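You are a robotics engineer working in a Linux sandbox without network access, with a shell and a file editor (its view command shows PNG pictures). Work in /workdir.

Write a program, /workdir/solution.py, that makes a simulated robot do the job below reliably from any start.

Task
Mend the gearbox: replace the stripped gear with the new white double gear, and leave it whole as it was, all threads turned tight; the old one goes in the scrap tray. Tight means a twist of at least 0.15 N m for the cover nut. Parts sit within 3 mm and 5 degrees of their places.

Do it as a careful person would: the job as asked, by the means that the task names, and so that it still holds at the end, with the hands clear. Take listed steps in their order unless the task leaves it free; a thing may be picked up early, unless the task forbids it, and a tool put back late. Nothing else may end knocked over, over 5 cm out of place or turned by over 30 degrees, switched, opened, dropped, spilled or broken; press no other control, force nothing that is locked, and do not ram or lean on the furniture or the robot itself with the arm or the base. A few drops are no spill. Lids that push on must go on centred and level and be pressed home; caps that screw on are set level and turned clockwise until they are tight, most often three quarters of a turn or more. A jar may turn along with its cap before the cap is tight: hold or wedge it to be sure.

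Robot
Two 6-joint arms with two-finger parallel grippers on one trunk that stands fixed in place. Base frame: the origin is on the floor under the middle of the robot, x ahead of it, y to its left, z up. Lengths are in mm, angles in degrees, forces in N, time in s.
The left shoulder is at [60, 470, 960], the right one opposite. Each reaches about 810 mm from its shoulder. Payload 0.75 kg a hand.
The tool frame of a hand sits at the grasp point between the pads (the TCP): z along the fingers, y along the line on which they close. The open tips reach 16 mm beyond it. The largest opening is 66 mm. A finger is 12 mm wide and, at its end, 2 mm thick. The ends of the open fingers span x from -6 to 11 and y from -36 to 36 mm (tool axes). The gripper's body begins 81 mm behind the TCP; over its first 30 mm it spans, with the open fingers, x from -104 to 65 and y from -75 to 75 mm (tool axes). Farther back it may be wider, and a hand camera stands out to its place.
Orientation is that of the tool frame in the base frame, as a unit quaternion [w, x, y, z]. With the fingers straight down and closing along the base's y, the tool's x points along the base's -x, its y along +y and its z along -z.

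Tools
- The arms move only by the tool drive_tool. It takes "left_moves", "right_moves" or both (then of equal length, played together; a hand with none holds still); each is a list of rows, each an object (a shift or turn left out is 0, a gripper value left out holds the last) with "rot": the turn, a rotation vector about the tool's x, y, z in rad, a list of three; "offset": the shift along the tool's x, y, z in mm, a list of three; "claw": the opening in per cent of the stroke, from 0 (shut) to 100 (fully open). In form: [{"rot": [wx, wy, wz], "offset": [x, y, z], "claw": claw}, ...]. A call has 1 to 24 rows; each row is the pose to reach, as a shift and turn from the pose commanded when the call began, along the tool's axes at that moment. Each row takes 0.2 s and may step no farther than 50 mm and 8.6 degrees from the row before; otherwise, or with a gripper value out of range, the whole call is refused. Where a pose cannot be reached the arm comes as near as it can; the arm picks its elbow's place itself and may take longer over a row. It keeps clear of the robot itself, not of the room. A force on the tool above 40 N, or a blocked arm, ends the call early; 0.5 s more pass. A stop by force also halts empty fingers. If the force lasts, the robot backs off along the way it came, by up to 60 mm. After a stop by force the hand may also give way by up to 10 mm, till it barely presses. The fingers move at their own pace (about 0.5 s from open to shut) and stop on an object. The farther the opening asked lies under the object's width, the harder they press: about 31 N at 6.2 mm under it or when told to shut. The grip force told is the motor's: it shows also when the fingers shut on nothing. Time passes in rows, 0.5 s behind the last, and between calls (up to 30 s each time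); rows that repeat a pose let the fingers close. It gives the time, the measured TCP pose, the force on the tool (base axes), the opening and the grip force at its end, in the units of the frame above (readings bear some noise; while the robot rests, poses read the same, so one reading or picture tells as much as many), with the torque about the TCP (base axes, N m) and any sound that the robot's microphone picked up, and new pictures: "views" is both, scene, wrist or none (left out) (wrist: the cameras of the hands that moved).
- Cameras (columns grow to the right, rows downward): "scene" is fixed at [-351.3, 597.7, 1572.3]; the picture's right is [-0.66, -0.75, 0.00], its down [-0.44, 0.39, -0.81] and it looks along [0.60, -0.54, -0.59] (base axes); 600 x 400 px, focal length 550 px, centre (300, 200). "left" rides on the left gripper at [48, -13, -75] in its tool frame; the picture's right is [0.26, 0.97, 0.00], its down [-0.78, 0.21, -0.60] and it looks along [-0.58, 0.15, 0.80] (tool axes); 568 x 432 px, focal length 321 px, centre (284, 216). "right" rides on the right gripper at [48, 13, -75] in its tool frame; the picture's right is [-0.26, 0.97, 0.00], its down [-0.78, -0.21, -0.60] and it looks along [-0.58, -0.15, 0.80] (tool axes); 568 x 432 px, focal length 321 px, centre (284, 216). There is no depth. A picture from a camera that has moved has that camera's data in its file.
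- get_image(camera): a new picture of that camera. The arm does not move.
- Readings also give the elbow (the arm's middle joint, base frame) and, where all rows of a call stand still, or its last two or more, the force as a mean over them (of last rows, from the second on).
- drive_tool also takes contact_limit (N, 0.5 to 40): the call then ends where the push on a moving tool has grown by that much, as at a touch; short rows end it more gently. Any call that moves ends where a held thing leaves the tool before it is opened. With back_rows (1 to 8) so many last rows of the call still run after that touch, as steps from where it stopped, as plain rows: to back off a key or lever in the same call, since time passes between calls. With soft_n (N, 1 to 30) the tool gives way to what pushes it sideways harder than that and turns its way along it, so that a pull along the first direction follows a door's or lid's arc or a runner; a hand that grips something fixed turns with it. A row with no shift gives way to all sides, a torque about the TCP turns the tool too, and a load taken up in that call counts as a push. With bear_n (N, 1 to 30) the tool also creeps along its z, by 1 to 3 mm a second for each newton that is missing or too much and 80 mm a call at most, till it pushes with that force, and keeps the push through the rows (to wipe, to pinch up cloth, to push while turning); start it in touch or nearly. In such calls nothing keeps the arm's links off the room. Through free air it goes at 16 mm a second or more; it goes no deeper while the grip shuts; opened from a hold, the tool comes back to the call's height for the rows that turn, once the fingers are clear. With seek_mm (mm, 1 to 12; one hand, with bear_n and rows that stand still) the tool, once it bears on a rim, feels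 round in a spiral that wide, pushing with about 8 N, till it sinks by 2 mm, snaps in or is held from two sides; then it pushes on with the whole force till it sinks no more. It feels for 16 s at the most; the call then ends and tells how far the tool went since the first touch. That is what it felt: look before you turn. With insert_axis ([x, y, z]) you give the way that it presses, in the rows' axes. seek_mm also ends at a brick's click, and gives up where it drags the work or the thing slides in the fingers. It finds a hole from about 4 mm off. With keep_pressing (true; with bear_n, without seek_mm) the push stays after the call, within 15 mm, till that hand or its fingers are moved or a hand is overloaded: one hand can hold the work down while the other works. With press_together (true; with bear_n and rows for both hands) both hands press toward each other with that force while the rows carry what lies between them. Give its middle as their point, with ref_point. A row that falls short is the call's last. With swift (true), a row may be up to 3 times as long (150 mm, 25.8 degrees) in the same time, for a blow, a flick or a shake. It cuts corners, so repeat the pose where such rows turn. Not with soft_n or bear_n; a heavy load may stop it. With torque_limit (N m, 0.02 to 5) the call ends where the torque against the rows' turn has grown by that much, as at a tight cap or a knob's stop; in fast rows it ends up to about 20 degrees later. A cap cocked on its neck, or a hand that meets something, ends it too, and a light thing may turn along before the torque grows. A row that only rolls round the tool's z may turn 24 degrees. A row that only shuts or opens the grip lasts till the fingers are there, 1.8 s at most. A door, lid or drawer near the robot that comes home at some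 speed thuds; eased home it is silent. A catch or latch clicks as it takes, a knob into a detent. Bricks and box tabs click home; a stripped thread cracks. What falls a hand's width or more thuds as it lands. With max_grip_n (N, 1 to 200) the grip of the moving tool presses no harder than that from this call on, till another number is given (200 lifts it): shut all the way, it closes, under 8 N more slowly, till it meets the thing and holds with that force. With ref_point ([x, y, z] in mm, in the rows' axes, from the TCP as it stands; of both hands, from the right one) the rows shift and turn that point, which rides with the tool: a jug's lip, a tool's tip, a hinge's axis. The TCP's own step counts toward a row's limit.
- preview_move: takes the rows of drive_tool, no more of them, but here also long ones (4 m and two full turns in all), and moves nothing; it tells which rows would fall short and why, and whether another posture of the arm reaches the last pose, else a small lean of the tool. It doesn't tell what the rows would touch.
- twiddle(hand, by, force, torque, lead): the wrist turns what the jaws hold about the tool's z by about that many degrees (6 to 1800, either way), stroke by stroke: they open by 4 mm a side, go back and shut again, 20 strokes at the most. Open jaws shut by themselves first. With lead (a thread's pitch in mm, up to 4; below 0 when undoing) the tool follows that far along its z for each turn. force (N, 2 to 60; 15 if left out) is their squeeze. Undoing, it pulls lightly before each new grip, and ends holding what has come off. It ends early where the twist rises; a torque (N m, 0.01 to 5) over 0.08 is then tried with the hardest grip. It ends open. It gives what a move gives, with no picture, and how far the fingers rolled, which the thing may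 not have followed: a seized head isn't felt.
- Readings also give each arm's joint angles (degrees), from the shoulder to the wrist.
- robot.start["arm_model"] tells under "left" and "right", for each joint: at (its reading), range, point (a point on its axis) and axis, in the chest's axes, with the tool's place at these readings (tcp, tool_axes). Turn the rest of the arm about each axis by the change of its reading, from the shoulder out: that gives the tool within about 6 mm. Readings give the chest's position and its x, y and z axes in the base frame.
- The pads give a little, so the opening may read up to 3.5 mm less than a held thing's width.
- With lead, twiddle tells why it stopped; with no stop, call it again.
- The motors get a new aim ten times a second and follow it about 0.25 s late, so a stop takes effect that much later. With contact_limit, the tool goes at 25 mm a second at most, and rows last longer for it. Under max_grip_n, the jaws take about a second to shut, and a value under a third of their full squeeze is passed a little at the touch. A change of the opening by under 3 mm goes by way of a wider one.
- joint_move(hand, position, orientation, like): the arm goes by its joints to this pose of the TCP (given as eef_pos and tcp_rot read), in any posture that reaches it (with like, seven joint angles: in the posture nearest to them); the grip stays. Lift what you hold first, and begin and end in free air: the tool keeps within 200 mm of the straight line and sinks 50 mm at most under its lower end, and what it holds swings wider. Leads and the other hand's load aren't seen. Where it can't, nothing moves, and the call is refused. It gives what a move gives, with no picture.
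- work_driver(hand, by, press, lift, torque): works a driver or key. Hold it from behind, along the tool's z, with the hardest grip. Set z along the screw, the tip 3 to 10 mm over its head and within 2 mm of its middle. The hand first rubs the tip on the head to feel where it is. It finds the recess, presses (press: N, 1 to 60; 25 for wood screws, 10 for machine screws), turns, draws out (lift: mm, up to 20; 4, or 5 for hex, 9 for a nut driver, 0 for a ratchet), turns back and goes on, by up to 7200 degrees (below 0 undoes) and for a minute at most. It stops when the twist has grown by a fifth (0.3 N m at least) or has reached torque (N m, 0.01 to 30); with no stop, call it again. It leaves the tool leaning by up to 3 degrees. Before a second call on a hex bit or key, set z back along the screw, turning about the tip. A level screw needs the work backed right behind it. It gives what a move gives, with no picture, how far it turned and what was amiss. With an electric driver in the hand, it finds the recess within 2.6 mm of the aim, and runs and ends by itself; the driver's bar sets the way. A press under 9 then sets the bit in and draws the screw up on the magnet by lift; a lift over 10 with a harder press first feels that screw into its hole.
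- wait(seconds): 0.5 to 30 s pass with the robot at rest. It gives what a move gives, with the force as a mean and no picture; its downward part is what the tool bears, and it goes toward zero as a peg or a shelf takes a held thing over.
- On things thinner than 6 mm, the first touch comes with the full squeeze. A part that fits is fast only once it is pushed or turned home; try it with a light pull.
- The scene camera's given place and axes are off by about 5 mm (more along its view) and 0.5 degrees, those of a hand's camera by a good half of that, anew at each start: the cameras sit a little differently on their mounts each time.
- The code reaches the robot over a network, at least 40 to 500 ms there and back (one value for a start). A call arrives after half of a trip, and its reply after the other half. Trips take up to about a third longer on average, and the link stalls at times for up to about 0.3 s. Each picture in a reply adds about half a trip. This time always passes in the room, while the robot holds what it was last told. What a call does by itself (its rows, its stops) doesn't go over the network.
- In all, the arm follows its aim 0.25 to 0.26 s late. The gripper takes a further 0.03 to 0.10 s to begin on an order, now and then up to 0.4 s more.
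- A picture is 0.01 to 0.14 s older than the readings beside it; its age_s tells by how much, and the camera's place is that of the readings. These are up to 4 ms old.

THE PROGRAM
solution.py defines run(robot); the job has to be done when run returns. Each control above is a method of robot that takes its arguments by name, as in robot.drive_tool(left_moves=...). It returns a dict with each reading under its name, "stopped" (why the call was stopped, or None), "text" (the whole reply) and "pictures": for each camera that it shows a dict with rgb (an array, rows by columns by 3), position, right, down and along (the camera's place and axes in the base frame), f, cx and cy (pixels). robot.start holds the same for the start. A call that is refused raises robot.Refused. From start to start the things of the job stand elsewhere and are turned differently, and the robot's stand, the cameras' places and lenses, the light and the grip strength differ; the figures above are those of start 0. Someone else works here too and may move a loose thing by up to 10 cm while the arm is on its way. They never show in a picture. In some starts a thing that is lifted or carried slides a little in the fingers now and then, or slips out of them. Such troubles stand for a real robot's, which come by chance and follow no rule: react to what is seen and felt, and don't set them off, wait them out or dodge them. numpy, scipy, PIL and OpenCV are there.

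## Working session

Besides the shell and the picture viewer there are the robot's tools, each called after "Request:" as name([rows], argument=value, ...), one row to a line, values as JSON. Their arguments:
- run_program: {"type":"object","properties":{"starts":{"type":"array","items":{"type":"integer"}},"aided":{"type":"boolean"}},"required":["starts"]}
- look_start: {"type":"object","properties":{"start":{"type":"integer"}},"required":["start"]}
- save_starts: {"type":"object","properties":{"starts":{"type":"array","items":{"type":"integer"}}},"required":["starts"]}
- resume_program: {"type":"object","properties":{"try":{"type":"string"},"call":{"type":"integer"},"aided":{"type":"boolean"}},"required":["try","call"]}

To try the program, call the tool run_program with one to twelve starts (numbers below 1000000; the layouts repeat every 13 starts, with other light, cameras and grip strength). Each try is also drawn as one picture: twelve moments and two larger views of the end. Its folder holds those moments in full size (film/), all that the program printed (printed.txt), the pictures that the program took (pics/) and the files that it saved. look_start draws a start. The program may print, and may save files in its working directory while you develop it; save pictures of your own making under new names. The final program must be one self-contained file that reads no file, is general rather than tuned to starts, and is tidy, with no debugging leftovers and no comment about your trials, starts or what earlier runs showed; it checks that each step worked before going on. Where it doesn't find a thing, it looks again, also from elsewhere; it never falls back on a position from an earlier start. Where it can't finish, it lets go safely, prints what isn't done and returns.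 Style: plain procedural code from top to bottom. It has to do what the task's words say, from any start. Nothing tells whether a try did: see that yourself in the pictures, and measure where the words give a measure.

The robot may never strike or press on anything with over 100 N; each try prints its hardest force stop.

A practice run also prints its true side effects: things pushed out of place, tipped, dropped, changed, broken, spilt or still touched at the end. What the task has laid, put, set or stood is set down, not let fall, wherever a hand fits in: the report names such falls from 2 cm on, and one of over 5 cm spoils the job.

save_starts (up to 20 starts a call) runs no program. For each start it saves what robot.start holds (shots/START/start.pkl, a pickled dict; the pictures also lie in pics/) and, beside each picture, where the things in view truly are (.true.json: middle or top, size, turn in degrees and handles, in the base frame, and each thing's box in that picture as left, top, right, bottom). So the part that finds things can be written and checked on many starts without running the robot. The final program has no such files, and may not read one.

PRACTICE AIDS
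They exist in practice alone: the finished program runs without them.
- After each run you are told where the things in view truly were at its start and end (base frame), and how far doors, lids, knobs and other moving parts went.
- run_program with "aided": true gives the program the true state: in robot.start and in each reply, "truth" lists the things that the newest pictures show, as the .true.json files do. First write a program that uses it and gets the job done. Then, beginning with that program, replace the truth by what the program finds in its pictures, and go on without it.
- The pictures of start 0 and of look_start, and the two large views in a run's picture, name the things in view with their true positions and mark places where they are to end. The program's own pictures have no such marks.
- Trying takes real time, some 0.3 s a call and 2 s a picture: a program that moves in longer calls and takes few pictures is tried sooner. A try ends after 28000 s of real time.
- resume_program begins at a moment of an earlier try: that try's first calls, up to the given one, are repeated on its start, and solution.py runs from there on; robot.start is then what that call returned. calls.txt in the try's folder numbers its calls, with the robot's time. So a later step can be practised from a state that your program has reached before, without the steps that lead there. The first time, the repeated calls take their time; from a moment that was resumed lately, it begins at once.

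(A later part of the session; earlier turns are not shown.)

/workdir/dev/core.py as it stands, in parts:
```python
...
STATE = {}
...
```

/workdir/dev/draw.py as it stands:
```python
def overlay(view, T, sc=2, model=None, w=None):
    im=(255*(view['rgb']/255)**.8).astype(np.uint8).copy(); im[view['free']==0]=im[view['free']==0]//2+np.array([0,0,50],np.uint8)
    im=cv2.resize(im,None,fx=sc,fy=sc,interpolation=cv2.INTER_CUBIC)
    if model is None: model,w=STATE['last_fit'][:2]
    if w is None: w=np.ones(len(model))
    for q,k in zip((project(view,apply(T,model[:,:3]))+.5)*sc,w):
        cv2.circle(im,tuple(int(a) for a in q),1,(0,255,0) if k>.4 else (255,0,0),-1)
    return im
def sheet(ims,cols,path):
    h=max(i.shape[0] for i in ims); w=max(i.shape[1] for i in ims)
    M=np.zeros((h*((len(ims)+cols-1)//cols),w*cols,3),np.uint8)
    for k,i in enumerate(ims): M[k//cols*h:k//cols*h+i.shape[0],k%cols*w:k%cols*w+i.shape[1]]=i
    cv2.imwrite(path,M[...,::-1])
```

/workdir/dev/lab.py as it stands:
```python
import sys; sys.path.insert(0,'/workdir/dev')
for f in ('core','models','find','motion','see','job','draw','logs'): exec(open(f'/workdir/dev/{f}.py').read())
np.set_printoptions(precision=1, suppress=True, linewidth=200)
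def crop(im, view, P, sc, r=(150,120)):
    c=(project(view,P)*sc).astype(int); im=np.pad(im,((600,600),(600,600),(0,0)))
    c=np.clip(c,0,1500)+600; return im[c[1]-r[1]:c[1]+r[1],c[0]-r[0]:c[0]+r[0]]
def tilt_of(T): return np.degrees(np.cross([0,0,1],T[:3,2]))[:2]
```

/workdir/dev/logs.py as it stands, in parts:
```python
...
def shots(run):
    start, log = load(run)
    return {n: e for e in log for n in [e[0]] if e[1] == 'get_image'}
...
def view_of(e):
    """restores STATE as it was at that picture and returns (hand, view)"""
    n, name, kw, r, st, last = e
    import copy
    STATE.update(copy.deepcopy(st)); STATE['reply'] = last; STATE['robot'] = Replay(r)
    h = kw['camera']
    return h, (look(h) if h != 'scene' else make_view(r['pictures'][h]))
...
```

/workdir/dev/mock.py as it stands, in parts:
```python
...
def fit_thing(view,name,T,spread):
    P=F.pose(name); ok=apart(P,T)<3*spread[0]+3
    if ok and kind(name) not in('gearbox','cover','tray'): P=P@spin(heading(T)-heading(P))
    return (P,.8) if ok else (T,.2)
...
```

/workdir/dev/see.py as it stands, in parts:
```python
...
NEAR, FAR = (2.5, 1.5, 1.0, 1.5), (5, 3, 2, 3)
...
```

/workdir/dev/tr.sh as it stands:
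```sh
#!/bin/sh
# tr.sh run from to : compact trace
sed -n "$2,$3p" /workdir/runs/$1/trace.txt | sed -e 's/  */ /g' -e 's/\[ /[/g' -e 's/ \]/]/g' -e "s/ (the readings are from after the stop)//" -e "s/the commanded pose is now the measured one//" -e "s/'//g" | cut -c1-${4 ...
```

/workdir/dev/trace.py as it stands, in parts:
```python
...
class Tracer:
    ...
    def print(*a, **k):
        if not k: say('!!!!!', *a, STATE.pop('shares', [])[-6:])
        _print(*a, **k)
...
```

```bash
cd /workdir; sed -i 's/| cut -c1/| sed -e "s\/,* *\\[*stops so far[^]]*\\]\/\/" | cut -c1/' dev/tr.sh; dev/tr.sh 013_start1 296 445 200 | grep -v 'lower<come_down' | cut -c1-190
```

```text
 #285 gearbox [355.1 28.9 765.] -59.1 lean [0.4 -1.3] rise 1.5 grip [2.2 -0.4 17.9] rel [1.3 0.2 11.] tilt [-0.3 -0.7] yaw 111.6 [right 0.86, gearb 0.72] T(353 35 769 y-59 t0) H(288 231 727 
286 t=482 r press_on<put_on [399.3 -32. 829.3] off [4. 4.7 -0.5] F [4.2, 7.9, 10.1] 0.01 w 20.4 24.7 roll -1.1 [the right tool went since the first touch: [3.6, 1.8, -3.4]
 #287 gearbox [356.7 28.4 765.] -58.5 lean [0.5 -1.4] rise 1.7 grip [3.7 -0.4 15.5] rel [-0.6 1.3 4.5] tilt [-0.4 -0.1] yaw 111.0 [right 0.74, gearb 0.71] T(354 35 769 y-58 t0) H(288 231 727
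288 t=483 r relax<let_go [399.6 -31.6 829.5] off [0. 0. -2.] F [-5.9, -8.0, 8.7] 0.03 w 20.4 25.2 roll -1.1
289 t=485 r set_claw<let_go [399.4 -31.8 829.6] off [-0.2 -0.2 -1.9] F [-2.4, -3.1, -0.2] 0.02 w 36.5 0.1 roll -1.1
290 t=487 r lift<let_go [400.3 -31.7 860.5] off [-0.8 -2. -27.1] F [-2.5, -1.0, -5.0] 0.0 w 36.5 0.1 roll -1.4
 #291 gearbox [356.3 29.6 765.] -58.5 lean [1.1 -1.] rise 1.4 [gearb 0.72] T(355 35 769 y-58 t0) 
292 t=490 r travel<come_down [399.9 -37. 869.7] off [5. -1.2 -8.7] F [4.9, 7.2, 1.5] -0.01 w 36.5 0.1 roll -69.4
 #293 gearbox [355.6 29.4 765.] -58.4 lean [1.3 -0.9] rise 1.4 [gearb 0.76] T(355 35 769 y-58 t0) 
 #295 gearbox [356.3 29.3 765.] -58.4 lean [1.4 -1.1] rise 1.4 [gearb 0.28, gearb 0.30, gearb 0.12] T(355 35 769 y-58 t0) 
 #297 gearbox [356. 29. 765.] -58.4 lean [1.3 -1.1] rise 1.5 [gearb 0.79] T(355 35 769 y-58 t0) 
 #299 gearbox [356.1 29.4 765.] -58.5 lean [1.2 -1.1] rise 1.7 [gearb 0.29, gearb 0.18, gearb 0.22] T(355 35 769 y-58 t0) 
300 t=495 r relax<surround_nut [398.1 -33. 830.5] off [2.3 1. -2.4] F [-5.1, -6.3, 1.2] 0.03 w 36.5 0.1 roll -69.4
301 t=497 r tighten<refit [398.6 -32.1 830.2] off [2.8 1.9 -2.7] F [-7.0, -9.8, 0.1] 0.04 w 33.5 0.1 roll -164.4
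302 t=501 r tighten<refit [401.5 -32. 828.6] off [5.7 2. -4.3] F [4.1, 6.0, 3.1] 0.01 w 19.7 24.6 roll 164.0
303 t=505 r tighten<refit [400.1 -32.8 828.3] off [4.3 1.2 -4.6] F [-2.3, -2.9, 0.2] -0.01 w 32.8 0.1 roll -163.6
304 t=509 r tighten<refit [401.7 -32.7 827.4] off [5.9 1.3 -5.5] F [-2.6, -4.6, 0.2] 0.02 w 20.4 24.8 roll 165.6
305 t=512 r tighten<refit [400.2 -34. 828.] off [4.4 0. -4.9] F [-6.9, -9.6, 0.0] 0.02 w 33.3 0.1 roll 1.0
306 t=515 r travel<come_down [390.1 -37.3 871.4] off [2.7 0. -12.6] F [6.8, 7.7, 0.2] -0.02 w 36.3 0.0 roll -68.7
 #307 gearbox [358.4 28.2 765.] -57.2 lean [1.3 -0.9] rise 1.1 [gearb 0.79] T(357 34 769 y-57 t0) 
 #309 gearbox [358.8 28.5 765.] -57.3 lean [1.3 -1.] rise 1.4 [gearb 0.71] T(357 34 769 y-57 t0) 
 #311 gearbox [358.6 28.4 765.] -57.3 lean [1.1 -0.9] rise 1.6 [gearb 0.76] T(357 34 769 y-57 t0) 
 #313 gearbox [358.7 28.5 765.] -57.3 lean [1.3 -1.1] rise 1.7 [gearb 0.30, gearb 0.15, gearb 0.27] T(357 34 769 y-57 t0) 
 #315 gearbox [358.4 28.4 765.] -57.3 lean [1.1 -0.9] rise 1.7 [gearb 0.75] T(357 34 769 y-57 t0) 
 #317 gearbox [358.6 28.3 765.] -57.2 lean [1.3 -1.2] rise 1.8 [gearb 0.29, gearb 0.18, gearb 0.16] T(357 34 769 y-57 t0) 
 #319 gearbox [358.1 28. 765.] -57.5 lean [1.1 -0.8] rise 1.8 [gearb 0.29, gearb 0.27, gearb 0.16] T(357 34 769 y-57 t0) 
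320 t=527 r relax<surround_nut [401.6 -31.7 831.5] off [2.6 3.1 -2.5] F [2.6, 2.4, 2.5] -0.04 w 36.3 0.0 roll -70.9
321 t=529 r tighten<refit [402.9 -32.5 830.9] off [3.9 2.3 -3.1] F [1.7, 1.8, 0.9] -0.01 w 33.3 0.2 roll -164.4
322 t=534 r tighten<refit [402.3 -31.4 829.4] off [3.3 3.4 -4.6] F [2.8, 3.3, 1.0] 0.06 w 19.3 25.3 roll 164.3
323 t=538 r tighten<refit [402.4 -32.7 829.4] off [3.4 2.1 -4.6] F [-0.8, -1.1, 0.7] 0.0 w 33.3 0.1 roll -164.0
324 t=542 r tighten<refit [404.2 -32.9 828.5] off [5.2 1.9 -5.5] F [4.8, 4.6, 1.8] 0.06 w 19.7 25.8 roll 164.7
325 t=546 r tighten<refit [401.6 -32.3 827.2] off [2.6 2.5 -6.8] F [3.2, 5.0, 0.7] 0.0 w 32.8 0.1 roll -163.6
326 t=552 r tighten<refit [403.9 -34.3 827.1] off [4.9 0.5 -6.9] F [-4.8, -6.9, -0.8] 0.05 w 20.4 24.6 roll 165.3
327 t=556 r tighten<refit [400.8 -32.4 827.2] off [1.8 2.4 -6.8] F [-0.4, 0.5, 0.2] -0.02 w 33.5 0.1 roll 1.3
328 t=558 r travel<come_down [396.8 -38.6 872.6] off [5.2 -1.1 -11.7] F [5.8, 7.4, 1.4] -0.07 w 36.4 0.1 roll -70.0
 #329 gearbox [361. 28. 765.] -56.4 lean [1.3 -0.9] rise 0.8 [gearb 0.76] T(360 33 769 y-56 t0) 
 #331 gearbox [361.1 28. 765.] -56.5 lean [1.3 -1.] rise 1.4 [gearb 0.29, gearb 0.32, gearb 0.10] T(360 33 769 y-56 t0) 
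 #333 gearbox [361.1 27.3 765.] -56.3 lean [1.1 -0.7] rise 1.0 [gearb 0.72] T(360 33 769 y-56 t0) 
 #335 gearbox [361.1 27.7 765.] -56.5 lean [1.2 -1.1] rise 1.8 [gearb 0.71] T(360 33 769 y-56 t0) 
 #337 gearbox [360.6 27.2 765.] -56.9 lean [1.2 -1.2] rise 2.0 [gearb 0.30, gearb 0.28, gearb 0.15] T(359 33 769 y-57 t0) 
338 t=566 r relax<surround_nut [403.4 -33.9 827.3] off [1.5 1.7 -2.7] F [-8.0, -10.3, 1.5] -0.02 w 36.5 0.1 roll -72.2
339 t=568 r tighten<refit [404.7 -31.8 827.3] off [2.8 3.8 -2.7] F [1.8, 3.1, 0.8] 0.01 w 32.9 0.1 roll -164.5
340 t=570 r tighten<refit [408.1 -38.6 827.5] off [0. 0. 0.] F [-1.7, -4.0, -5.5] -0.05 w 19.9 25.0 roll -102.1 stopped in row 6 (right hand): the torque grew by the amount asked
341 t=572 r pull_tight<tighten [408.3 -38.7 827.4] off [2.1 2.3 11.9] F [-4.6, -5.2, 4.7] 0.0 w 19.9 24.9 roll -102.2
342 t=573 r pull_tight<tighten [407.9 -39. 827.3] off [1.7 2. 11.8] F [-6.1, -8.4, 6.3] 0.04 w 19.9 24.4 roll -94.8
343 t=574 r pull_tight<tighten [407.7 -39.6 827.3] off [1.5 1.4 11.8] F [-1.5, -2.3, 11.1] 0.11 w 19.9 25.2 roll -87.0
344 t=575 r pull_tight<tighten [407.6 -39.8 827.3] off [1.4 1.2 11.8] F [-4.1, -6.5, 14.0] 0.1 w 19.7 25.1 roll -78.7
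345 t=576 r pull_tight<tighten [407.4 -40. 827.4] off [1.2 1. 11.9] F [-3.5, -6.3, 16.5] 0.22 w 19.7 24.8 roll -71.3
346 t=577 r pull_tight<tighten [406.9 -40.2 827.7] off [0.7 0.8 12.2] F [-2.3, -5.2, 14.4] 0.23 w 19.7 25.2 roll -63.3
347 t=578 r pull_tight<tighten [406.5 -40.3 827.8] off [0.3 0.7 12.3] F [-5.6, -8.7, 15.0] 0.24 w 19.7 25.0 roll -55.6
348 t=579 r pull_tight<tighten [406. -40.3 827.9] off [-0.2 0.7 12.4] F [-12.5, -14.9, 7.1] 0.22 w 19.7 24.9 roll -47.4
349 t=580 r pull_tight<tighten [405.7 -40.1 828.] off [-0.5 0.9 12.5] F [-8.3, -10.7, 14.1] 0.17 w 19.7 25.1 roll -39.4
350 t=581 r pull_tight<tighten [405.2 -39.8 828.3] off [-1. 1.2 12.8] F [-3.8, -5.3, 16.3] 0.24 w 19.7 25.1 roll -31.5
351 t=582 r pull_tight<tighten [404.7 -39.6 828.4] off [-1.5 1.4 12.9] F [-2.0, -0.1, 16.0] 0.32 w 19.7 24.8 roll -24.1
352 t=583 r relax<pull_tight [404.4 -39.6 828.1] off [-0.6 -0.4 -2.3] F [3.6, 5.9, 5.9] -0.05 w 19.7 25.4 roll -23.9
353 t=586 r tighten<refit [405. -39. 827.8] off [-0. 0.2 -2.6] F [-0.3, -0.5, -0.4] -0.03 w 32.8 0.0 roll -164.8
354 t=590 r tighten<refit [402.7 -38.7 827.3] off [-2.3 0.5 -3.1] F [1.3, 1.5, 3.9] 0.06 w 21.0 25.4 roll 163.9
355 t=592 r tighten<refit [405.1 -39.2 827.8] off [0.1 0. -2.6] F [3.8, 3.9, 0.6] -0.04 w 32.9 0.0 roll 0.9
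356 t=595 r travel<come_down [399.4 -40.4 887.5] off [1.5 -1.4 -1.] F [6.3, 7.4, 2.6] 0.01 w 35.8 0.2 roll -71.2
 #357 gearbox [361.4 26.6 765.] -57.4 lean [1.3 -1.] rise 1.3 [gearb 0.13, gearb 0.15, gearb 0.41] T(360 32 769 y-57 t0) 
 #359 gearbox [361.7 26.5 765.] -57.4 lean [1.2 -1.1] rise 1.7 [gearb 0.14, gearb 0.40, gearb 0.14] T(360 32 769 y-57 t0) 
 #361 gearbox [361.6 26.2 765.] -57.5 lean [0.8 -0.8] rise 1.7 [gearb 0.31, gearb 0.28, gearb 0.14] T(360 32 769 y-57 t0) 
 #363 gearbox [361.4 26.2 765.] -57.8 lean [1. -1.1] rise 2.0 [gearb 0.29, gearb 0.27, gearb 0.15] T(360 32 769 y-57 t0) 
 #365 gearbox [361.1 25.5 765.] -58.3 lean [0.9 -0.8] rise 1.9 [gearb 0.29, gearb 0.26, gearb 0.15] T(359 31 769 y-58 t0) 
366 t=605 r relax<surround_nut [400.9 -36.6 828.6] off [0.2 -0.1 -2.6] F [5.0, 5.6, 0.1] 0.02 w 35.8 0.0 roll -70.8
367 t=606 r tighten<refit [400.6 -37.3 828.4] off [-0.1 -0.8 -2.8] F [-3.7, -3.9, -0.9] -0.03 w 32.9 0.0 roll -164.5
368 t=609 r tighten<refit [404.1 -40.2 828.2] off [0. 0. 0.] F [2.9, 4.0, 0.1] -0.17 w 20.4 25.9 roll -84.2 stopped in row 7 (right hand): the torque grew by the amount asked
369 t=610 r pull_tight<tighten [404.3 -40.2 828.1] off [2.1 2.4 11.9] F [1.2, 1.7, 9.8] -0.04 w 20.4 25.4 roll -84.6
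370 t=611 r pull_tight<tighten [404.3 -40.5 827.9] off [2.1 2.1 11.7] F [-6.7, -10.9, 4.5] 0.2 w 20.4 25.2 roll -77.9
371 t=612 r pull_tight<tighten [404.6 -41.8 827.9] off [2.4 0.8 11.7] F [-0.9, -4.5, 11.8] 0.28 w 20.0 25.3 roll -70.5
372 t=613 r pull_tight<tighten [404.2 -42.8 827.9] off [2. -0.2 11.7] F [-6.1, -10.7, 5.6] 0.19 w 19.7 24.7 roll -62.2
373 t=614 r pull_tight<tighten [404.7 -43.9 828.2] off [2.5 -1.3 12.] F [-3.5, -9.8, 15.2] 0.26 w 19.3 24.9 roll -54.4
374 t=615 r pull_tight<tighten [404.7 -44.2 828.4] off [2.5 -1.6 12.2] F [-4.4, -8.8, 13.7] 0.46 w 19.0 25.3 roll -47.4
375 t=616 r relax<pull_tight [404. -44.7 828.3] off [-1. -0.9 -2.1] F [5.0, 5.4, 4.8] -0.12 w 19.0 24.6 roll -47.7
376 t=618 r tighten<refit [403.9 -44.2 828.3] off [-1.1 -0.4 -2.1] F [-2.3, -2.6, -1.4] 0.03 w 33.0 0.1 roll -1.0
377 t=620 r lift<tighten [402.1 -45.1 857.] off [-3.8 -3.3 -19.4] F [-1.0, -1.0, -3.9] -0.06 w 33.0 0.0 roll -1.7
 truth frame 360 32 769 y-58 t0; inion 336 69 772 y-110 t0; gear 356 37 783 y8 t0; gear 377 5 789 y-60 t0; cover 359 32 806 y-58 t0; r nut 288 231 727 y39 t0; r nut 400 -32 817 y141 t0; gear
===== refit left nut
378 t=624 r travel<retire [272.8 -404.2 993.1] off [4.9 -1.6 2.4] F [4.3, 1.5, 1.6] -0.03 w 33.0 0.1 roll 16.4
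379 t=627 l travel<come_down [294.6 225.7 797.2] off [3.6 -4.1 -10.6] F [1.4, -1.2, 2.4] -0.02 w 35.8 0.1 roll 2.4
 #380 left nut [288. 230. 718.4] -46.2 [left 0.89] T(288 231 727 y39 t0) T(400 -32 817 y141 t0) 
 #382 left nut [288.3 230.3 718.1] -46.2 [left 0.78] T(288 231 727 y39 t0) T(400 -32 817 y141 t0) 
 #384 left nut [288.3 230.1 717.9] -46.2 [left 0.75] T(288 231 727 y39 t0) T(400 -32 817 y141 t0) 
 #386 left nut [288.4 229.8 717.6] -46.2 [left 0.77] T(288 231 727 y39 t0) T(400 -32 817 y141 t0) 
 #388 left nut [288.2 230.1 717.9] -46.2 [left 0.77] T(288 231 727 y39 t0) T(400 -32 817 y141 t0) 
389 t=635 l set_claw<close_on [292.4 229. 735.2] off [2.7 -1.9 -11.2] F [-1.0, 6.9, 15.2] -0.03 w 20.9 24.6 roll 4.8
390 t=637 l lift<pick_up [297.8 221.2 764.3] off [-1.3 -0.9 -24.2] F [2.1, -1.4, -5.1] 0.01 w 20.9 25.7 roll 4.5
392 t=640 l travel<come_down [324.3 89. 873.8] off [1.4 -1.8 -8.9] F [1.3, -0.9, 2.7] -0.01 w 20.9 24.9 roll 1.4
 #393 gearbox [358.7 33.5 765.] -58.2 lean [2.4 -1.7] rise -2.6 grip [3.8 0.2 16.5] rel [7.1 0.3 47.1] tilt [1. 0.1] yaw 3.1 [left 0.84, left 0.81, gearb 0.78] T(360 32 769 y-58 t0) H(324 92
 #395 gearbox [357.8 31.9 765.] -58.3 lean [1.8 -1.] rise -1.5 grip [3.9 0.2 16.5] rel [0.3 0.2 29.5] tilt [-0.9 -0.1] yaw 2.5 [left 0.84, gearb 0.87] T(360 32 769 y-58 t0) H(319 96 846 y30 
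 #397 gearbox [356. 30.7 765.] -57.6 lean [1. 0.7] rise -1.9 grip [3.9 0.1 16.4] rel [0.4 3. 14.8] tilt [-2.2 0.5] yaw 1.9 [left 0.83, gearb 0.75] T(360 32 769 y-58 t0) H(320 96 832 y30 t1) 
 #399 gearbox [357.5 31.5 765.] -58.1 lean [1.4 -0.8] rise -1.0 grip [3.9 0.1 16.4] rel [0.2 -2.2 12.5] tilt [1.7 -0.3] yaw 2.3 [left 0.80, gearb 0.81] T(360 32 769 y-58 t0) H(316 94 829 y29
 #401 gearbox [357.7 31.7 765.] -58.2 lean [1.6 -1.] rise -1.3 grip [4. 0.1 16.4] rel [0.6 -0.1 14.3] tilt [0.5 0.2] yaw 3.0 [left 0.82, gearb 0.82] T(360 32 769 y-58 t0) H(319 96 831 y30 t1
402 t=664 l press_on<put_on [320.4 92.5 829.9] off [3. -4.4 -18.6] F [10.4, -9.7, 6.2] -0.06 w 20.4 25.2 roll 0.7 [the left tool went since the first touch: [0.4, -0.5, -2.5]
 #403 gearbox [358.6 33.3 765.] -56.6 lean [1.5 -0.7] rise -1.1 grip [5.2 0.3 14.7] rel [0.8 1. 5.8] tilt [0.4 0.1] yaw 1.5 [left 0.77, gearb 0.81] T(361 34 769 y-56 t0) H(318 97 823 y22 t0)
404 t=666 l relax<let_go [321.3 91.4 827.] off [0.6 -0.6 -5.1] F [-4.0, 8.2, 26.3] -0.08 w 20.2 24.4 roll 0.1
405 t=667 l set_claw<let_go [326.8 95.4 827.3] off [6.1 3.4 -4.8] F [6.2, 1.9, 4.6] -0.04 w 35.3 0.0 roll 0.4
406 t=670 l lift<let_go [320.4 95.6 846.3] off [-8.3 2.8 -39.1] F [-0.5, -0.4, -3.0] -0.03 w 36.3 0.1 roll -1.0
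 #407 gearbox [352. 38.4 765.] -55.5 lean [1.1 -0.8] rise -2.2 [gearb 0.77] T(353 39 769 y-55 t0) 
408 t=671 l travel<come_down [301.9 102.3 876.9] off [-5.3 -2.3 -18.4] F [2.2, -1.8, 1.8] -0.02 w 36.3 0.1 roll -0.3
 #409 gearbox [351.3 37.9 765.] -55.6 lean [1.2 -1.1] rise -1.5 [gearb 0.81] T(353 39 769 y-55 t0) 
 #411 gearbox [351.2 37.9 765.] -55.5 lean [1.1 -1.] rise -1.4 [gearb 0.82] T(353 39 769 y-55 t0) 
 #413 gearbox [351.5 38. 765.] -55.4 lean [1.2 -1.] rise -1.3 [gearb 0.75] T(353 39 769 y-55 t0) 
 #415 gearbox [351.5 37.7 765.] -55.4 lean [1.2 -1.] rise -1.6 [gearb 0.74] T(353 39 769 y-55 t0) 
 #417 gearbox [351.6 38. 765.] -55.4 lean [1.2 -1.] rise -1.5 [gearb 0.74] T(353 39 769 y-55 t0) 
 #419 gearbox [351.7 37.9 765.] -55.4 lean [1.2 -1.] rise -1.6 [gearb 0.78] T(353 39 769 y-55 t0) 
420 t=680 l relax<surround_nut [307. 98.8 826.1] off [-0.7 -1.2 -7.8] F [-0.3, 4.5, 19.7] 0.05 w 36.5 1.5 roll -0.0
421 t=683 l tighten<refit [313.1 101.1 826.6] off [5.4 1.1 -7.3] F [4.2, 6.5, 14.7] -0.17 w 32.6 0.0 roll -163.4
422 t=684 l tighten<refit [308.7 96.7 826.4] off [0. 0. 0.] F [1.2, -0.5, -2.6] -0.05 w 19.6 25.0 roll -143.8 stopped in row 5 (left hand): the torque grew by the amount asked
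423 t=686 l pull_tight<tighten [308.8 96.6 826.3] off [2.1 -3.2 11.9] F [1.0, 0.8, 11.7] -0.09 w 19.6 24.8 roll -144.5
424 t=687 l pull_tight<tighten [308.4 96.6 826.3] off [1.7 -3.2 11.9] F [-2.5, 2.3, 14.6] 0.16 w 19.5 25.5 roll -137.5
425 t=688 l pull_tight<tighten [307.6 96.6 826.4] off [0.9 -3.2 12.] F [-5.7, 5.6, 9.7] 0.17 w 19.5 25.1 roll -129.8
426 t=689 l pull_tight<tighten [307.1 96.6 826.3] off [0.4 -3.2 11.9] F [-5.3, 7.1, 10.7] 0.21 w 19.5 24.9 roll -121.9
427 t=690 l pull_tight<tighten [306.6 96.7 826.3] off [-0.1 -3.1 11.9] F [-6.7, 7.5, 15.6] 0.3 w 19.5 25.2 roll -113.9
428 t=691 l pull_tight<tighten [306. 97.1 826.] off [-0.7 -2.7 11.6] F [-6.1, 7.9, 16.5] 0.46 w 19.5 25.2 roll -106.8
429 t=692 l relax<pull_tight [305.9 97.2 826.1] off [-0.4 0.6 -1.9] F [-0.5, 2.7, 4.7] -0.18 w 19.5 25.2 roll -107.1
430 t=694 l tighten<refit [305.1 96.3 827.1] off [-1.2 -0.3 -0.9] F [1.2, -1.6, 0.3] -0.02 w 33.5 0.0 roll -1.2
431 t=696 l lift<tighten [304.3 97.2 860.3] off [-2.8 4. -14.9] F [0.8, 0.0, -4.3] 0.04 w 33.5 0.0 roll -2.4
 truth frame 354 42 769 y-53 t0; inion 328 77 772 y-105 t0; gear 350 47 783 y12 t0; gear 373 16 789 y-55 t0; cover 354 42 806 y-54 t0; r nut 308 103 823 y-55 t0; r nut 400 -19 817 y146 t0; g
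===== slide_back
```

```bash
cd /workdir; grep -n -e '=====' -e '!!!!!' runs/013_start2/trace.txt | cut -c1-200;  dev/tr.sh 013_start2 1 500 | grep -v 'lower<come_down' | awk '/refit white/,/refit blue/' | cut -c1-215
```

```text
12:===== remove left nut
51:===== remove right nut
89:===== remove cover
112:===== remove blue gear
131:===== scrap stripped gear
151:===== refit white gear
178:!!!!! Once more: the white gear did not go on []
196:===== refit blue gear
225:===== refit cover
236:!!!!! Once more: the fingers missed the cover []
249:!!!!! Once more: the fingers missed the cover []
262:!!!!! Once more: the fingers missed the cover []
275:!!!!! Once more: the fingers missed the cover []
308:===== refit right nut
337:!!!!! Once more: the right nut did not go on []
351:!!!!! Once more: the right nut did not go on []
365:!!!!! Once more: the right nut did not go on []
381:!!!!! Once more: the right nut did not go on []
397:!!!!! Stopped: the right nut did not go on []
===== refit white gear
145 t=260 l travel<retire [267.2 402.9 994.4] off [-0.8 -0.7 2.4] F [3.9, -3.1, 1.6] -0.02 w 36.0 0.1 roll -19.6 
146 t=264 r travel<come_down [362.2 -152.4 819.4] off [2.6 2.4 9.4] F [0.9, 0.5, 3.3] 0.03 w 36.6 0.0 roll -3.8 
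 #147 white gear [401.1 -141.7 715.4] -7.1 [white 0.27, white 0.24, white 0.27] T(397 -133 737 y-80 t0) 
148 t=266 r travel<come_down [388.4 -151. 809.4] off [2.5 5.1 8.6] F [0.8, 0.9, 2.4] 0.02 w 36.6 0.1 roll -4.7 
 #149 white gear [400.5 -139.3 715.8] -6.9 [white 0.93] T(397 -133 737 y-80 t0) 
 #151 white gear [401.5 -139.7 715.8] -7.2 [white 0.91] T(397 -133 737 y-80 t0) 
 #153 white gear [401.6 -139.5 715.7] -7.2 [white 0.95] T(397 -133 737 y-80 t0) 
154 t=269 r set_claw<close_on [402. -137. 758.] off [-0.9 3. 4.9] F [-2.1, -1.4, 2.6] 0.03 w 16.8 24.6 roll -5.9 
155 t=271 r lift<pick_up [403. -135.3 796.9] off [-3.2 -2.4 -14.2] F [2.7, 1.6, -4.4] -0.07 w 16.8 25.1 roll -5.6 
157 t=274 r travel<come_down [445.3 44.5 888.4] off [2.5 -0. 7.1] F [1.6, 1.0, 2.2] -0.04 w 16.8 25.2 roll -0.4 
 #158 gearbox [438.2 42.3 765.] -103.8 lean [2.7 -2.1] rise 1.0 grip [13.8 0. 39.5] rel [0.7 5.1 84.8] tilt [-1.7 3.] yaw 160.9 [white 0.95, white 0.93, gearb 0.78] T(440 40 769 y-103 t0) H(442 53 866 y-74 t1)
 #160 gearbox [439.5 37.2 765.] -104.0 lean [1.4 -2.1] rise 2.0 grip [13.8 -0. 39.5] rel [-2.7 -3.5 57.7] tilt [0.4 -1.5] yaw 162.4 [white 0.94, gearb 0.84] T(440 40 769 y-103 t0) H(436 55 839 y-72 t4)
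 #162 gearbox [440.9 38.1 765.] -104.0 lean [1.3 -1.8] rise 3.0 grip [13.4 -0.3 38.2] rel [-0.2 -5.4 43.4] tilt [-0.1 -1.8] yaw 162.0 [white 0.94, gearb 0.75] T(440 40 769 y-103 t0) H(435 55 824 y-72 t4)
 #164 gearbox [439.6 38.4 765.] -104.1 lean [1.4 -1.] rise 2.7 grip [13.5 -0.2 38.2] rel [0.6 2. 43.5] tilt [-1.2 -0.3] yaw 161.3 [white 0.94, gearb 0.78] T(440 40 769 y-103 t0) H(441 51 824 y-73 t3)
 #166 gearbox [439.8 36.9 765.] -104.2 lean [1. -1.1] rise 2.7 grip [13.5 -0.2 38.1] rel [1. 1.6 43.3] tilt [-0. -0.6] yaw 161.5 [white 0.94, gearb 0.76] T(440 40 769 y-103 t0) H(439 50 824 y-73 t4)
 #168 gearbox [440.5 36.4 765.] -104.1 lean [0.9 -1.7] rise 2.9 grip [13.5 -0.2 38.2] rel [0.5 0.3 47.3] tilt [0.5 -0.3] yaw 161.5 [white 0.95, gearb 0.75] T(440 40 769 y-103 t0) H(439 50 827 y-73 t4)
169 t=297 r press_on<put_on [448.9 34.6 849.9] off [8.1 -8.9 -11.5] F [7.8, 12.9, 7.9] -0.01 w 16.8 25.1 roll -2.1 [the right tool went since the first touch: [6.0, -9.6, 0.6]]
 #170 gearbox [441.6 36.4 765.] -104.2 lean [0.7 -2.1] rise 1.8 grip [14.9 0. 37.7] rel [6. 7.8 42.7] tilt [-0.2 -0.5] yaw 161.1 [white 0.94, gearb 0.77] T(440 40 769 y-103 t0) H(445 43 825 y-73 t2)
171 t=299 r lift<put_on [454.5 20.7 848.9] off [4.1 -15.8 -36.6] F [0.5, 3.5, 0.4] -0.03 w 16.8 24.6 roll -4.1 
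!!!!! Once more: the white gear did not go on []
172 t=300 r travel<come_down [452.6 25.6 879.6] off [11.2 -17.5 -12.9] F [1.4, 1.2, 2.4] 0.03 w 16.8 24.7 roll -2.8 
 #173 gearbox [443.3 30.5 765.] -104.1 lean [-0.7 -3.9] rise 1.7 grip [14.8 0. 37.8] rel [7.5 12.6 73.4] tilt [2.9 0.9] yaw 160.9 [white 0.95, gearb 0.83] T(440 40 769 y-103 t0) H(449 35 855 y-73 t4)
 #175 gearbox [442.8 31.4 765.] -104.0 lean [-0.5 -3.8] rise 0.4 grip [14.8 0. 37.7] rel [1.8 0.3 55.7] tilt [0.1 0.2] yaw 160.1 [white 0.95, gearb 0.86] T(440 40 769 y-103 t0) H(439 44 839 y-74 t1)
 #177 gearbox [443.3 31.3 765.] -104.0 lean [-0.5 -4.] rise -0.1 grip [14.8 0. 37.7] rel [0.2 -0.8 46.1] tilt [-0.1 -0.3] yaw 160.1 [white 0.95, gearb 0.95] T(440 40 769 y-103 t0) H(439 46 829 y-74 t0)
178 t=310 r press_on<put_on [443.9 34.2 837.9] off [0. 0. 0.] F [-4.6, -5.9, -5.0] -0.02 w 16.8 25.0 roll -2.7 stopped in row 3 (right hand): it sank and bears again, or is held from two sides [the right tool went s
 #179 gearbox [444. 31.5 765.] -104.2 lean [-0.4 -4.1] rise -0.0 grip [12.2 -0. 38.6] rel [0.1 0.9 32.] tilt [2.2 5.1] yaw 158.1 [white 0.95, gearb 0.91] T(440 40 769 y-103 t0) H(440 44 816 y-76 t6)
180 t=315 r press_on<put_on [445.6 36.2 817.4] off [1.7 2. -20.6] F [-3.8, -5.9, 9.5] -0.01 w 16.8 24.7 roll -2.2 
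 #181 gearbox [444.7 31.9 765.] -104.2 lean [-0.3 -4.1] rise 0.1 grip [15.1 -0.1 37.7] rel [0.4 0.8 11.3] tilt [0.7 0.8] yaw 155.7 [white 0.95, gearb 0.91] T(440 40 769 y-103 t0) H(441 45 795 y-78 t1)
182 t=319 r press_on<put_on [446.2 37. 806.1] off [2.3 2.8 -32.] F [-2.4, -3.1, 1.6] -0.06 w 16.8 24.7 roll -3.0 
 #183 gearbox [444.9 32. 765.] -104.2 lean [-0.3 -4.] rise 0.2 grip [16.7 0. 37.1] rel [1.1 0. -0.] tilt [-0.4 -0.1] yaw 158.0 [white 0.82, gearb 0.86] T(440 40 769 y-103 t0) H(441 45 784 y-76 t0)
184 t=320 r relax<let_go [453.3 45.6 806.2] off [6.8 8.2 -2.] F [-7.8, -10.3, 18.8] 0.04 w 15.6 23.8 roll -3.7 
185 t=321 r set_claw<let_go [452.2 45.3 793.8] off [5.7 7.9 -14.4] F [-6.4, -8.9, 11.9] 0.0 w 35.7 0.1 roll -3.6 
186 t=324 r lift<let_go [453. 46.9 794.] off [-1.2 -1. -57.8] F [7.7, 10.3, -3.2] -0.04 w 36.0 0.2 roll -3.7 
 #187 gearbox [445.9 32.6 765.] -104.2 lean [-0.3 -4.] rise 0.8 [gearb 0.71] T(440 40 769 y-103 t0) 
 truth frame 440 40 769 y-103 t0; inion 450 83 772 y-98 t0; gear 442 46 783 y-75 t0; gear 372 182 732 y-92 t0; cover 419 509 724 y69 t0; r nut 370 244 727 y21 t0; r nut 446 -215 727 y-10 t0; gear 491 226 741 y-84 t0
===== refit blue gear
```

```bash
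cd /workdir; cat > /tmp/v1.py <<'EOF'
exec(open('/workdir/dev/lab.py').read())
def show(run, ns, name='gearbox', sc=1.5):
    S=shots(run); ims=[]
    keys=sorted(S)
    for n in ns:
        h,v=view_of(S[n]); T,share=fit_thing(v,name,STATE['where'][name],NEAR)
        print(n,h,T[:3,3],tilt_of(T),share)
        ims.append(overlay(v,T,sc)[:int(330*sc)])
    return ims
if __name__=='__main__':
    ims=show('013_start2',[158,168,177])+show('013_start1',[199]); sheet(ims,2,'/tmp/a.png')
EOF
python /tmp/v1.py
```

```text
158 right [440.9  33.5 762.2] [-1.4  1.2] 0.7427633604001731
168 right [439.5  36.5 764.8] [0.1 0.7] 0.7530619818091892
177 right [442.9  31.2 765.5] [-0.   0.2] 0.9463880471799442
199 left [354.3  30.6 764.4] [ 0.6 -1.6] 0.6349251003904696
```

View /tmp/a.png

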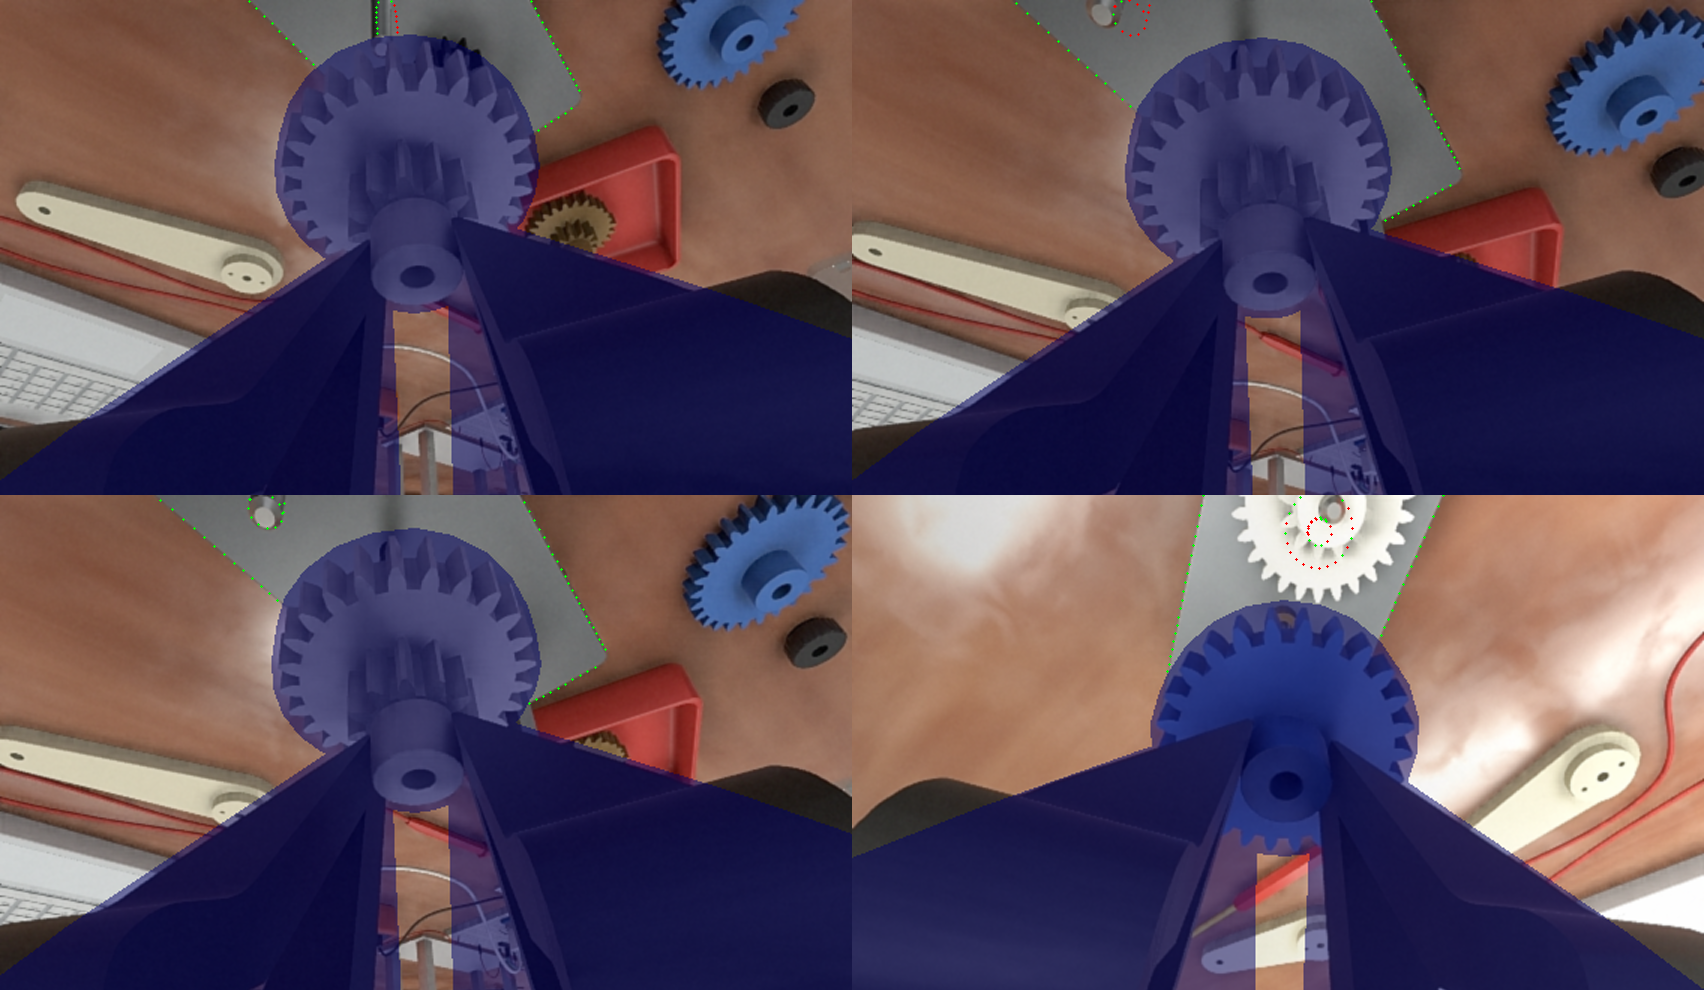

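```bash
cd /workdir; for s in 2 5 4; do echo "== $s"; awk '/^ *[0-9]+ t=/{h=$3} /^=====/{print} /#[0-9]+ gearbox/{print h, $0}' runs/013_start$s/trace.txt | sed -e 's/  */ /g' -e 's/\[ /[/g' | awk '/=====/{printf "\n%s %s %s: ", $2,$3,$4; next} {match($0,/lean \[[^]]*\] rise [-0-9.]*/); printf "%s%s %s; ", $1, $2, substr($0,RSTART+5,RLENGTH-5)}' | sed -e 's/rise //g' -e 's/[][]//g'; echo; done
```

```text
== 2
l#11 -1.7 2.2 -3.3; l#11 ; 
remove left nut: l#13 -1.6 1.9 1.8; l#15 -1.5 1.7 2.3; l#17 -1.3 1.8 2.3; l#19 -1.4 1.7 2.1; l#40 -1.1 3.5 1.8; 
remove right nut: r#52 -0.1 -4.6 -2.0; r#54 -0.2 -4.3 -2.9; r#56 -0.3 -4.7 -2.8; r#77 -0.2 -3.3 -2.8; 
remove cover : l#89 -1. 2.8 2.3; l#91 -0.9 2.4 2.9; l#93 -0.9 2.5 2.8; l#95 -0.9 2.6 2.6; l#98 -1. 2.1 2.6; 
remove blue gear: l#110 -1.2 2.4 2.6; l#112 -1. 2.3 2.9; l#114 -1. 2.3 2.5; l#117 -1.3 2.3 2.4; 
scrap stripped gear: l#128 -1.3 2.3 2.4; l#130 -1.3 2.1 2.6; l#132 -1.4 2.2 2.8; l#135 -1.3 1.9 2.4; 
refit white gear: r#158 2.7 -2.1 1.0; r#160 1.4 -2.1 2.0; r#162 1.3 -1.8 3.0; r#164 1.4 -1.  2.7; r#166 1. -1.1 2.7; r#168 0.9 -1.7 2.9; r#170 0.7 -2.1 1.8; r#173 -0.7 -3.9 1.7; r#175 -0.5 -3.8 0.4; r#177 -0.5 -4.  -0.1; r#179 -0.4 -4.1 -0.0; r#181 -0.3 -4.1 0.1; r#183 -0.3 -4.  0.2; r#187 -0.3 -4.  0.8; 
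refit blue gear: l#203 -1.3 2.3 2.3; l#205 -1.3 2.2 2.3; l#207 -1.2 2.2 2.6; l#209 -1.1 2.3 2.1; l#211 -1. 2.5 2.1; l#215 -1. 2.3 2.1; 
refit cover : l#277 -1.1 2.2 2.8; l#279 -1.1 2.  2.3; l#281 -1.2 0.9 2.7; l#283 -0.9 2.1 3.1; l#285 -1. 2. 2.9; l#287 -1. 2. 3.1; l#289 -0.9 2.4 2.6; l#293 -1.4 2.7 1.4; 
refit right nut: r#307 -0.8 -4.  -5.1; r#309 -2.3 -3.5 -2.2; r#311 -3.2 -3.  -2.0; r#313 -3.1 -2.9 -2.6; r#315 -3.3 -2.6 -0.6; r#317 -3.2 -2.5 0.4; r#319 -3.8 -2.1 1.0; r#321 -4.3 -1.7 1.0; r#324 -3.6 -1.9 1.1; r#326 -3.8 -1.6 1.9; r#328 -4.3 -1.3 2.9; r#330 -4.5 -1.2 3.1; r#332 -4.7 -1.1 3.3; r#334 -4.7 -1.2 2.9; r#337 -4.1 -0.8 5.8; r#339 -3.6 -0.9 5.6; r#341 -3.8 -0.2 5.5; r#343 -3.9 -0.3 5.2; r#345 -3.7 -0.2 5.5; r#347 -3. 0.4 6.0; r#350 -1. 0.7 0.2; r#352 -2.8 -1.  5.0; r#354 -3.6 -1.1 4.8; r#356 -3.9 -0.5 4.7; r#358 -4. -0.9 4.3; r#360 -3.6 -0.8 4.3; r#362 -4.8 -1.  4.6; r#365 -0.2 -2.9 2.2; r#367 0.5 -1.1 -0.7; r#369 0.7 -0.6 -0.2; r#371 1.4 -1.7 4.6; r#373 1.6 -1.8 4.6; r#375 1.5 -2.1 4.4; r#377 2.3 -1.9 4.5; 
== 5
l#11 -0.1 4.7 18.2; l#11 1.7 2.2 -1.9; l#11 ; 
remove left nut: l#13 0.9 1.6 2.8; l#15 0.3 0.1 2.7; l#17 0.3 0.3 2.5; l#19 0.5 0.9 2.8; l#21 0.4 0.3 2.7; l#23 0.3 0.3 2.5; l#44 -0.1 2.5 0.9; 
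remove right nut: r#56 -0.9 1.2 0.3; r#58 -1.1 1.2 0.3; r#60 -0.6 2.8 0.7; r#81 -0. 4.8 -6.0; 
remove cover : l#93 -0.2 -0.3 2.7; l#95 0.1 1.7 2.2; l#97 0.2 -0.2 3.3; l#99 0.2 -0.3 3.2; l#101 0.2 -0.2 3.2; l#104 0.3 0.2 3.4; 
remove blue gear: r#117 -1.1 1.1 -0.3; r#119 -1.1 1.3 0.5; r#121 -1.2 1.2 0.3; r#123 -1.2 1.2 0.2; r#125 -1.2 1.3 0.5; r#128 -1.1 1.3 0.1; 
scrap stripped gear: l#140 0.4 0.6 3.7; l#142 0.2 0.5 2.9; l#144 0.2 0.7 3.2; l#147 0.2 0.5 3.2; 
refit white gear: r#170 -1.7 1.2 -1.8; r#172 -1. 1.8 -1.2; r#174 -1.3 1.  -1.4; r#176 -0.9 0.9 -0.9; r#178 -1. 1. -0.8; r#180 -0.9 0.9 -1.1; r#182 -0.9 1.  -0.5; r#184 -1. 1.1 -0.4; r#186 -1. 1.2 -0.4; r#190 -1.2 1.1 -0.9; 
refit blue gear: r#203 -1.1 1.5 -0.2; r#205 -1.1 1.1 0.0; r#207 -1. 1.2 0.4; r#209 -1.1 1.2 0.1; r#211 -1.1 1.3 0.0; r#213 -1.1 1.3 0.1; r#215 -1.1 1.3 -0.1; r#219 -1. 1.3 -0.2; 
refit cover : l#232 0.5 0.4 3.7; l#234 0.5 0.3 3.7; l#236 0.5 0.3 3.9; l#238 0.7 0.5 4.4; l#242 0.2 -0.2 2.9; 
refit right nut: r#254 -1.5 0.3 -1.0; r#256 -0.7 3.3 -4.3; r#258 0.3 7.2 -9.0; r#260 1.8 12.  -14.5; r#262 2.9 14.8 -17.5; r#264 3.7 17.6 -19.5; r#266 5.8 21.4 -21.3; r#268 3.7 17.3 -20.1; r#270 3.2 17.8 -17.8; r#272 4.8 20.7 -18.9; r#274 5.2 23.7 -19.7; r#276 7. 27.2 -19.4; r#278 7.6 29.6 -18.2; r#280 8.2 32.  -15.9; r#282 9.8 34.6 -13.1; r#284 11.9 41.  -19.3; r#289 11.1 36.3 -32.5; r#295 ; 
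== 4
l#11 -0.6 2.7 -0.4; l#11 ; 
remove left nut: l#13 -1.1 2.2 1.1; l#15 -1. 2.1 1.6; l#17 -0.6 2.8 0.7; l#19 -0.7 2.  0.8; l#40 -0.1 3.7 0.1; 
remove right nut: l#51 -0.4 2.3 0.2; l#53 -0.2 3.  0.6; l#55 -0.4 2.4 1.4; l#57 -0.3 2.4 1.1; l#59 -0.3 2.4 1.3; l#80 0.3 2.4 0.3; 
remove cover : l#91 -0.2 2.5 1.4; l#93 -0.1 2.3 1.3; l#95 0. 2.2 1.4; l#98 -0.1 2.3 0.6; 
remove blue gear: l#110 -0. 2.9 1.8; l#112 0.2 2.6 1.4; l#114 0.2 2.6 0.8; l#117 -0.1 2.8 -0.0; 
scrap stripped gear: l#128 -0.3 2.8 1.9; l#130 -0.2 2.5 0.6; l#132 -0.1 2.5 0.7; l#135 -0.5 2.6 -0.1; 
refit white gear: l#155 -0.5 2.7 0.8; l#157 -0.5 2.5 0.9; l#159 -0.4 2.4 0.6; l#161 -0.3 2.5 0.8; l#163 -0.1 2.2 0.4; l#165 -0.4 1.9 0.2; l#169 -0.2 2.6 -0.6; 
refit blue gear: l#180 -0.2 2.6 0.8; l#182 -0.2 2.4 0.8; l#184 -0.1 2.2 1.5; l#186 0.1 2.1 0.9; l#188 0.1 2.5 0.7; l#192 -0. 2.6 0.2; 
refit cover : l#258 -0.2 2.3 1.0; l#260 -0.1 2.2 1.0; l#262 -0.2 2.1 1.0; l#264 -0.1 2.4 0.3; 
```

```bash
cd /workdir; cat > /tmp/v2.py <<'EOF'
exec(open('/tmp/v1.py').read().split("if __name__")[0])
ims=show('013_start5',[254,256,15],sc=1.1)+show('013_start2',[307,309,40],sc=1.1)+show('013_start1',[52,54,297],sc=1.1); sheet(ims,3,'/tmp/a.png')
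EOF
python /tmp/v2.py
```

```text
254 right [411.5  15.5 765.9] [0.4 0.9] 0.8258453790130151
256 right [412.5  14.3 768.6] [-0.8 -3. ] 0.8273323037119127
15 left [409.5  12.  764.9] [0.6 1.5] 0.7485990187230104
307 right [440.9  32.3 770.3] [0.4 0.3] 0.8440108801627882
309 right [442.8  32.4 764.1] [ 1.5 -0.5] 0.8713870188233899
40 left [438.2  38.5 764.9] [-0.3 -1.7] 0.7700156364366754
52 right [338.7  21.1 765. ] [-0.1  0.2] 0.7317394555887522
54 right [339.5  21.6 765.2] [ 0.4 -0.7] 0.677979990767216
297 right [356.  29. 765.] [0. 0.] 0.7918843305127795
```

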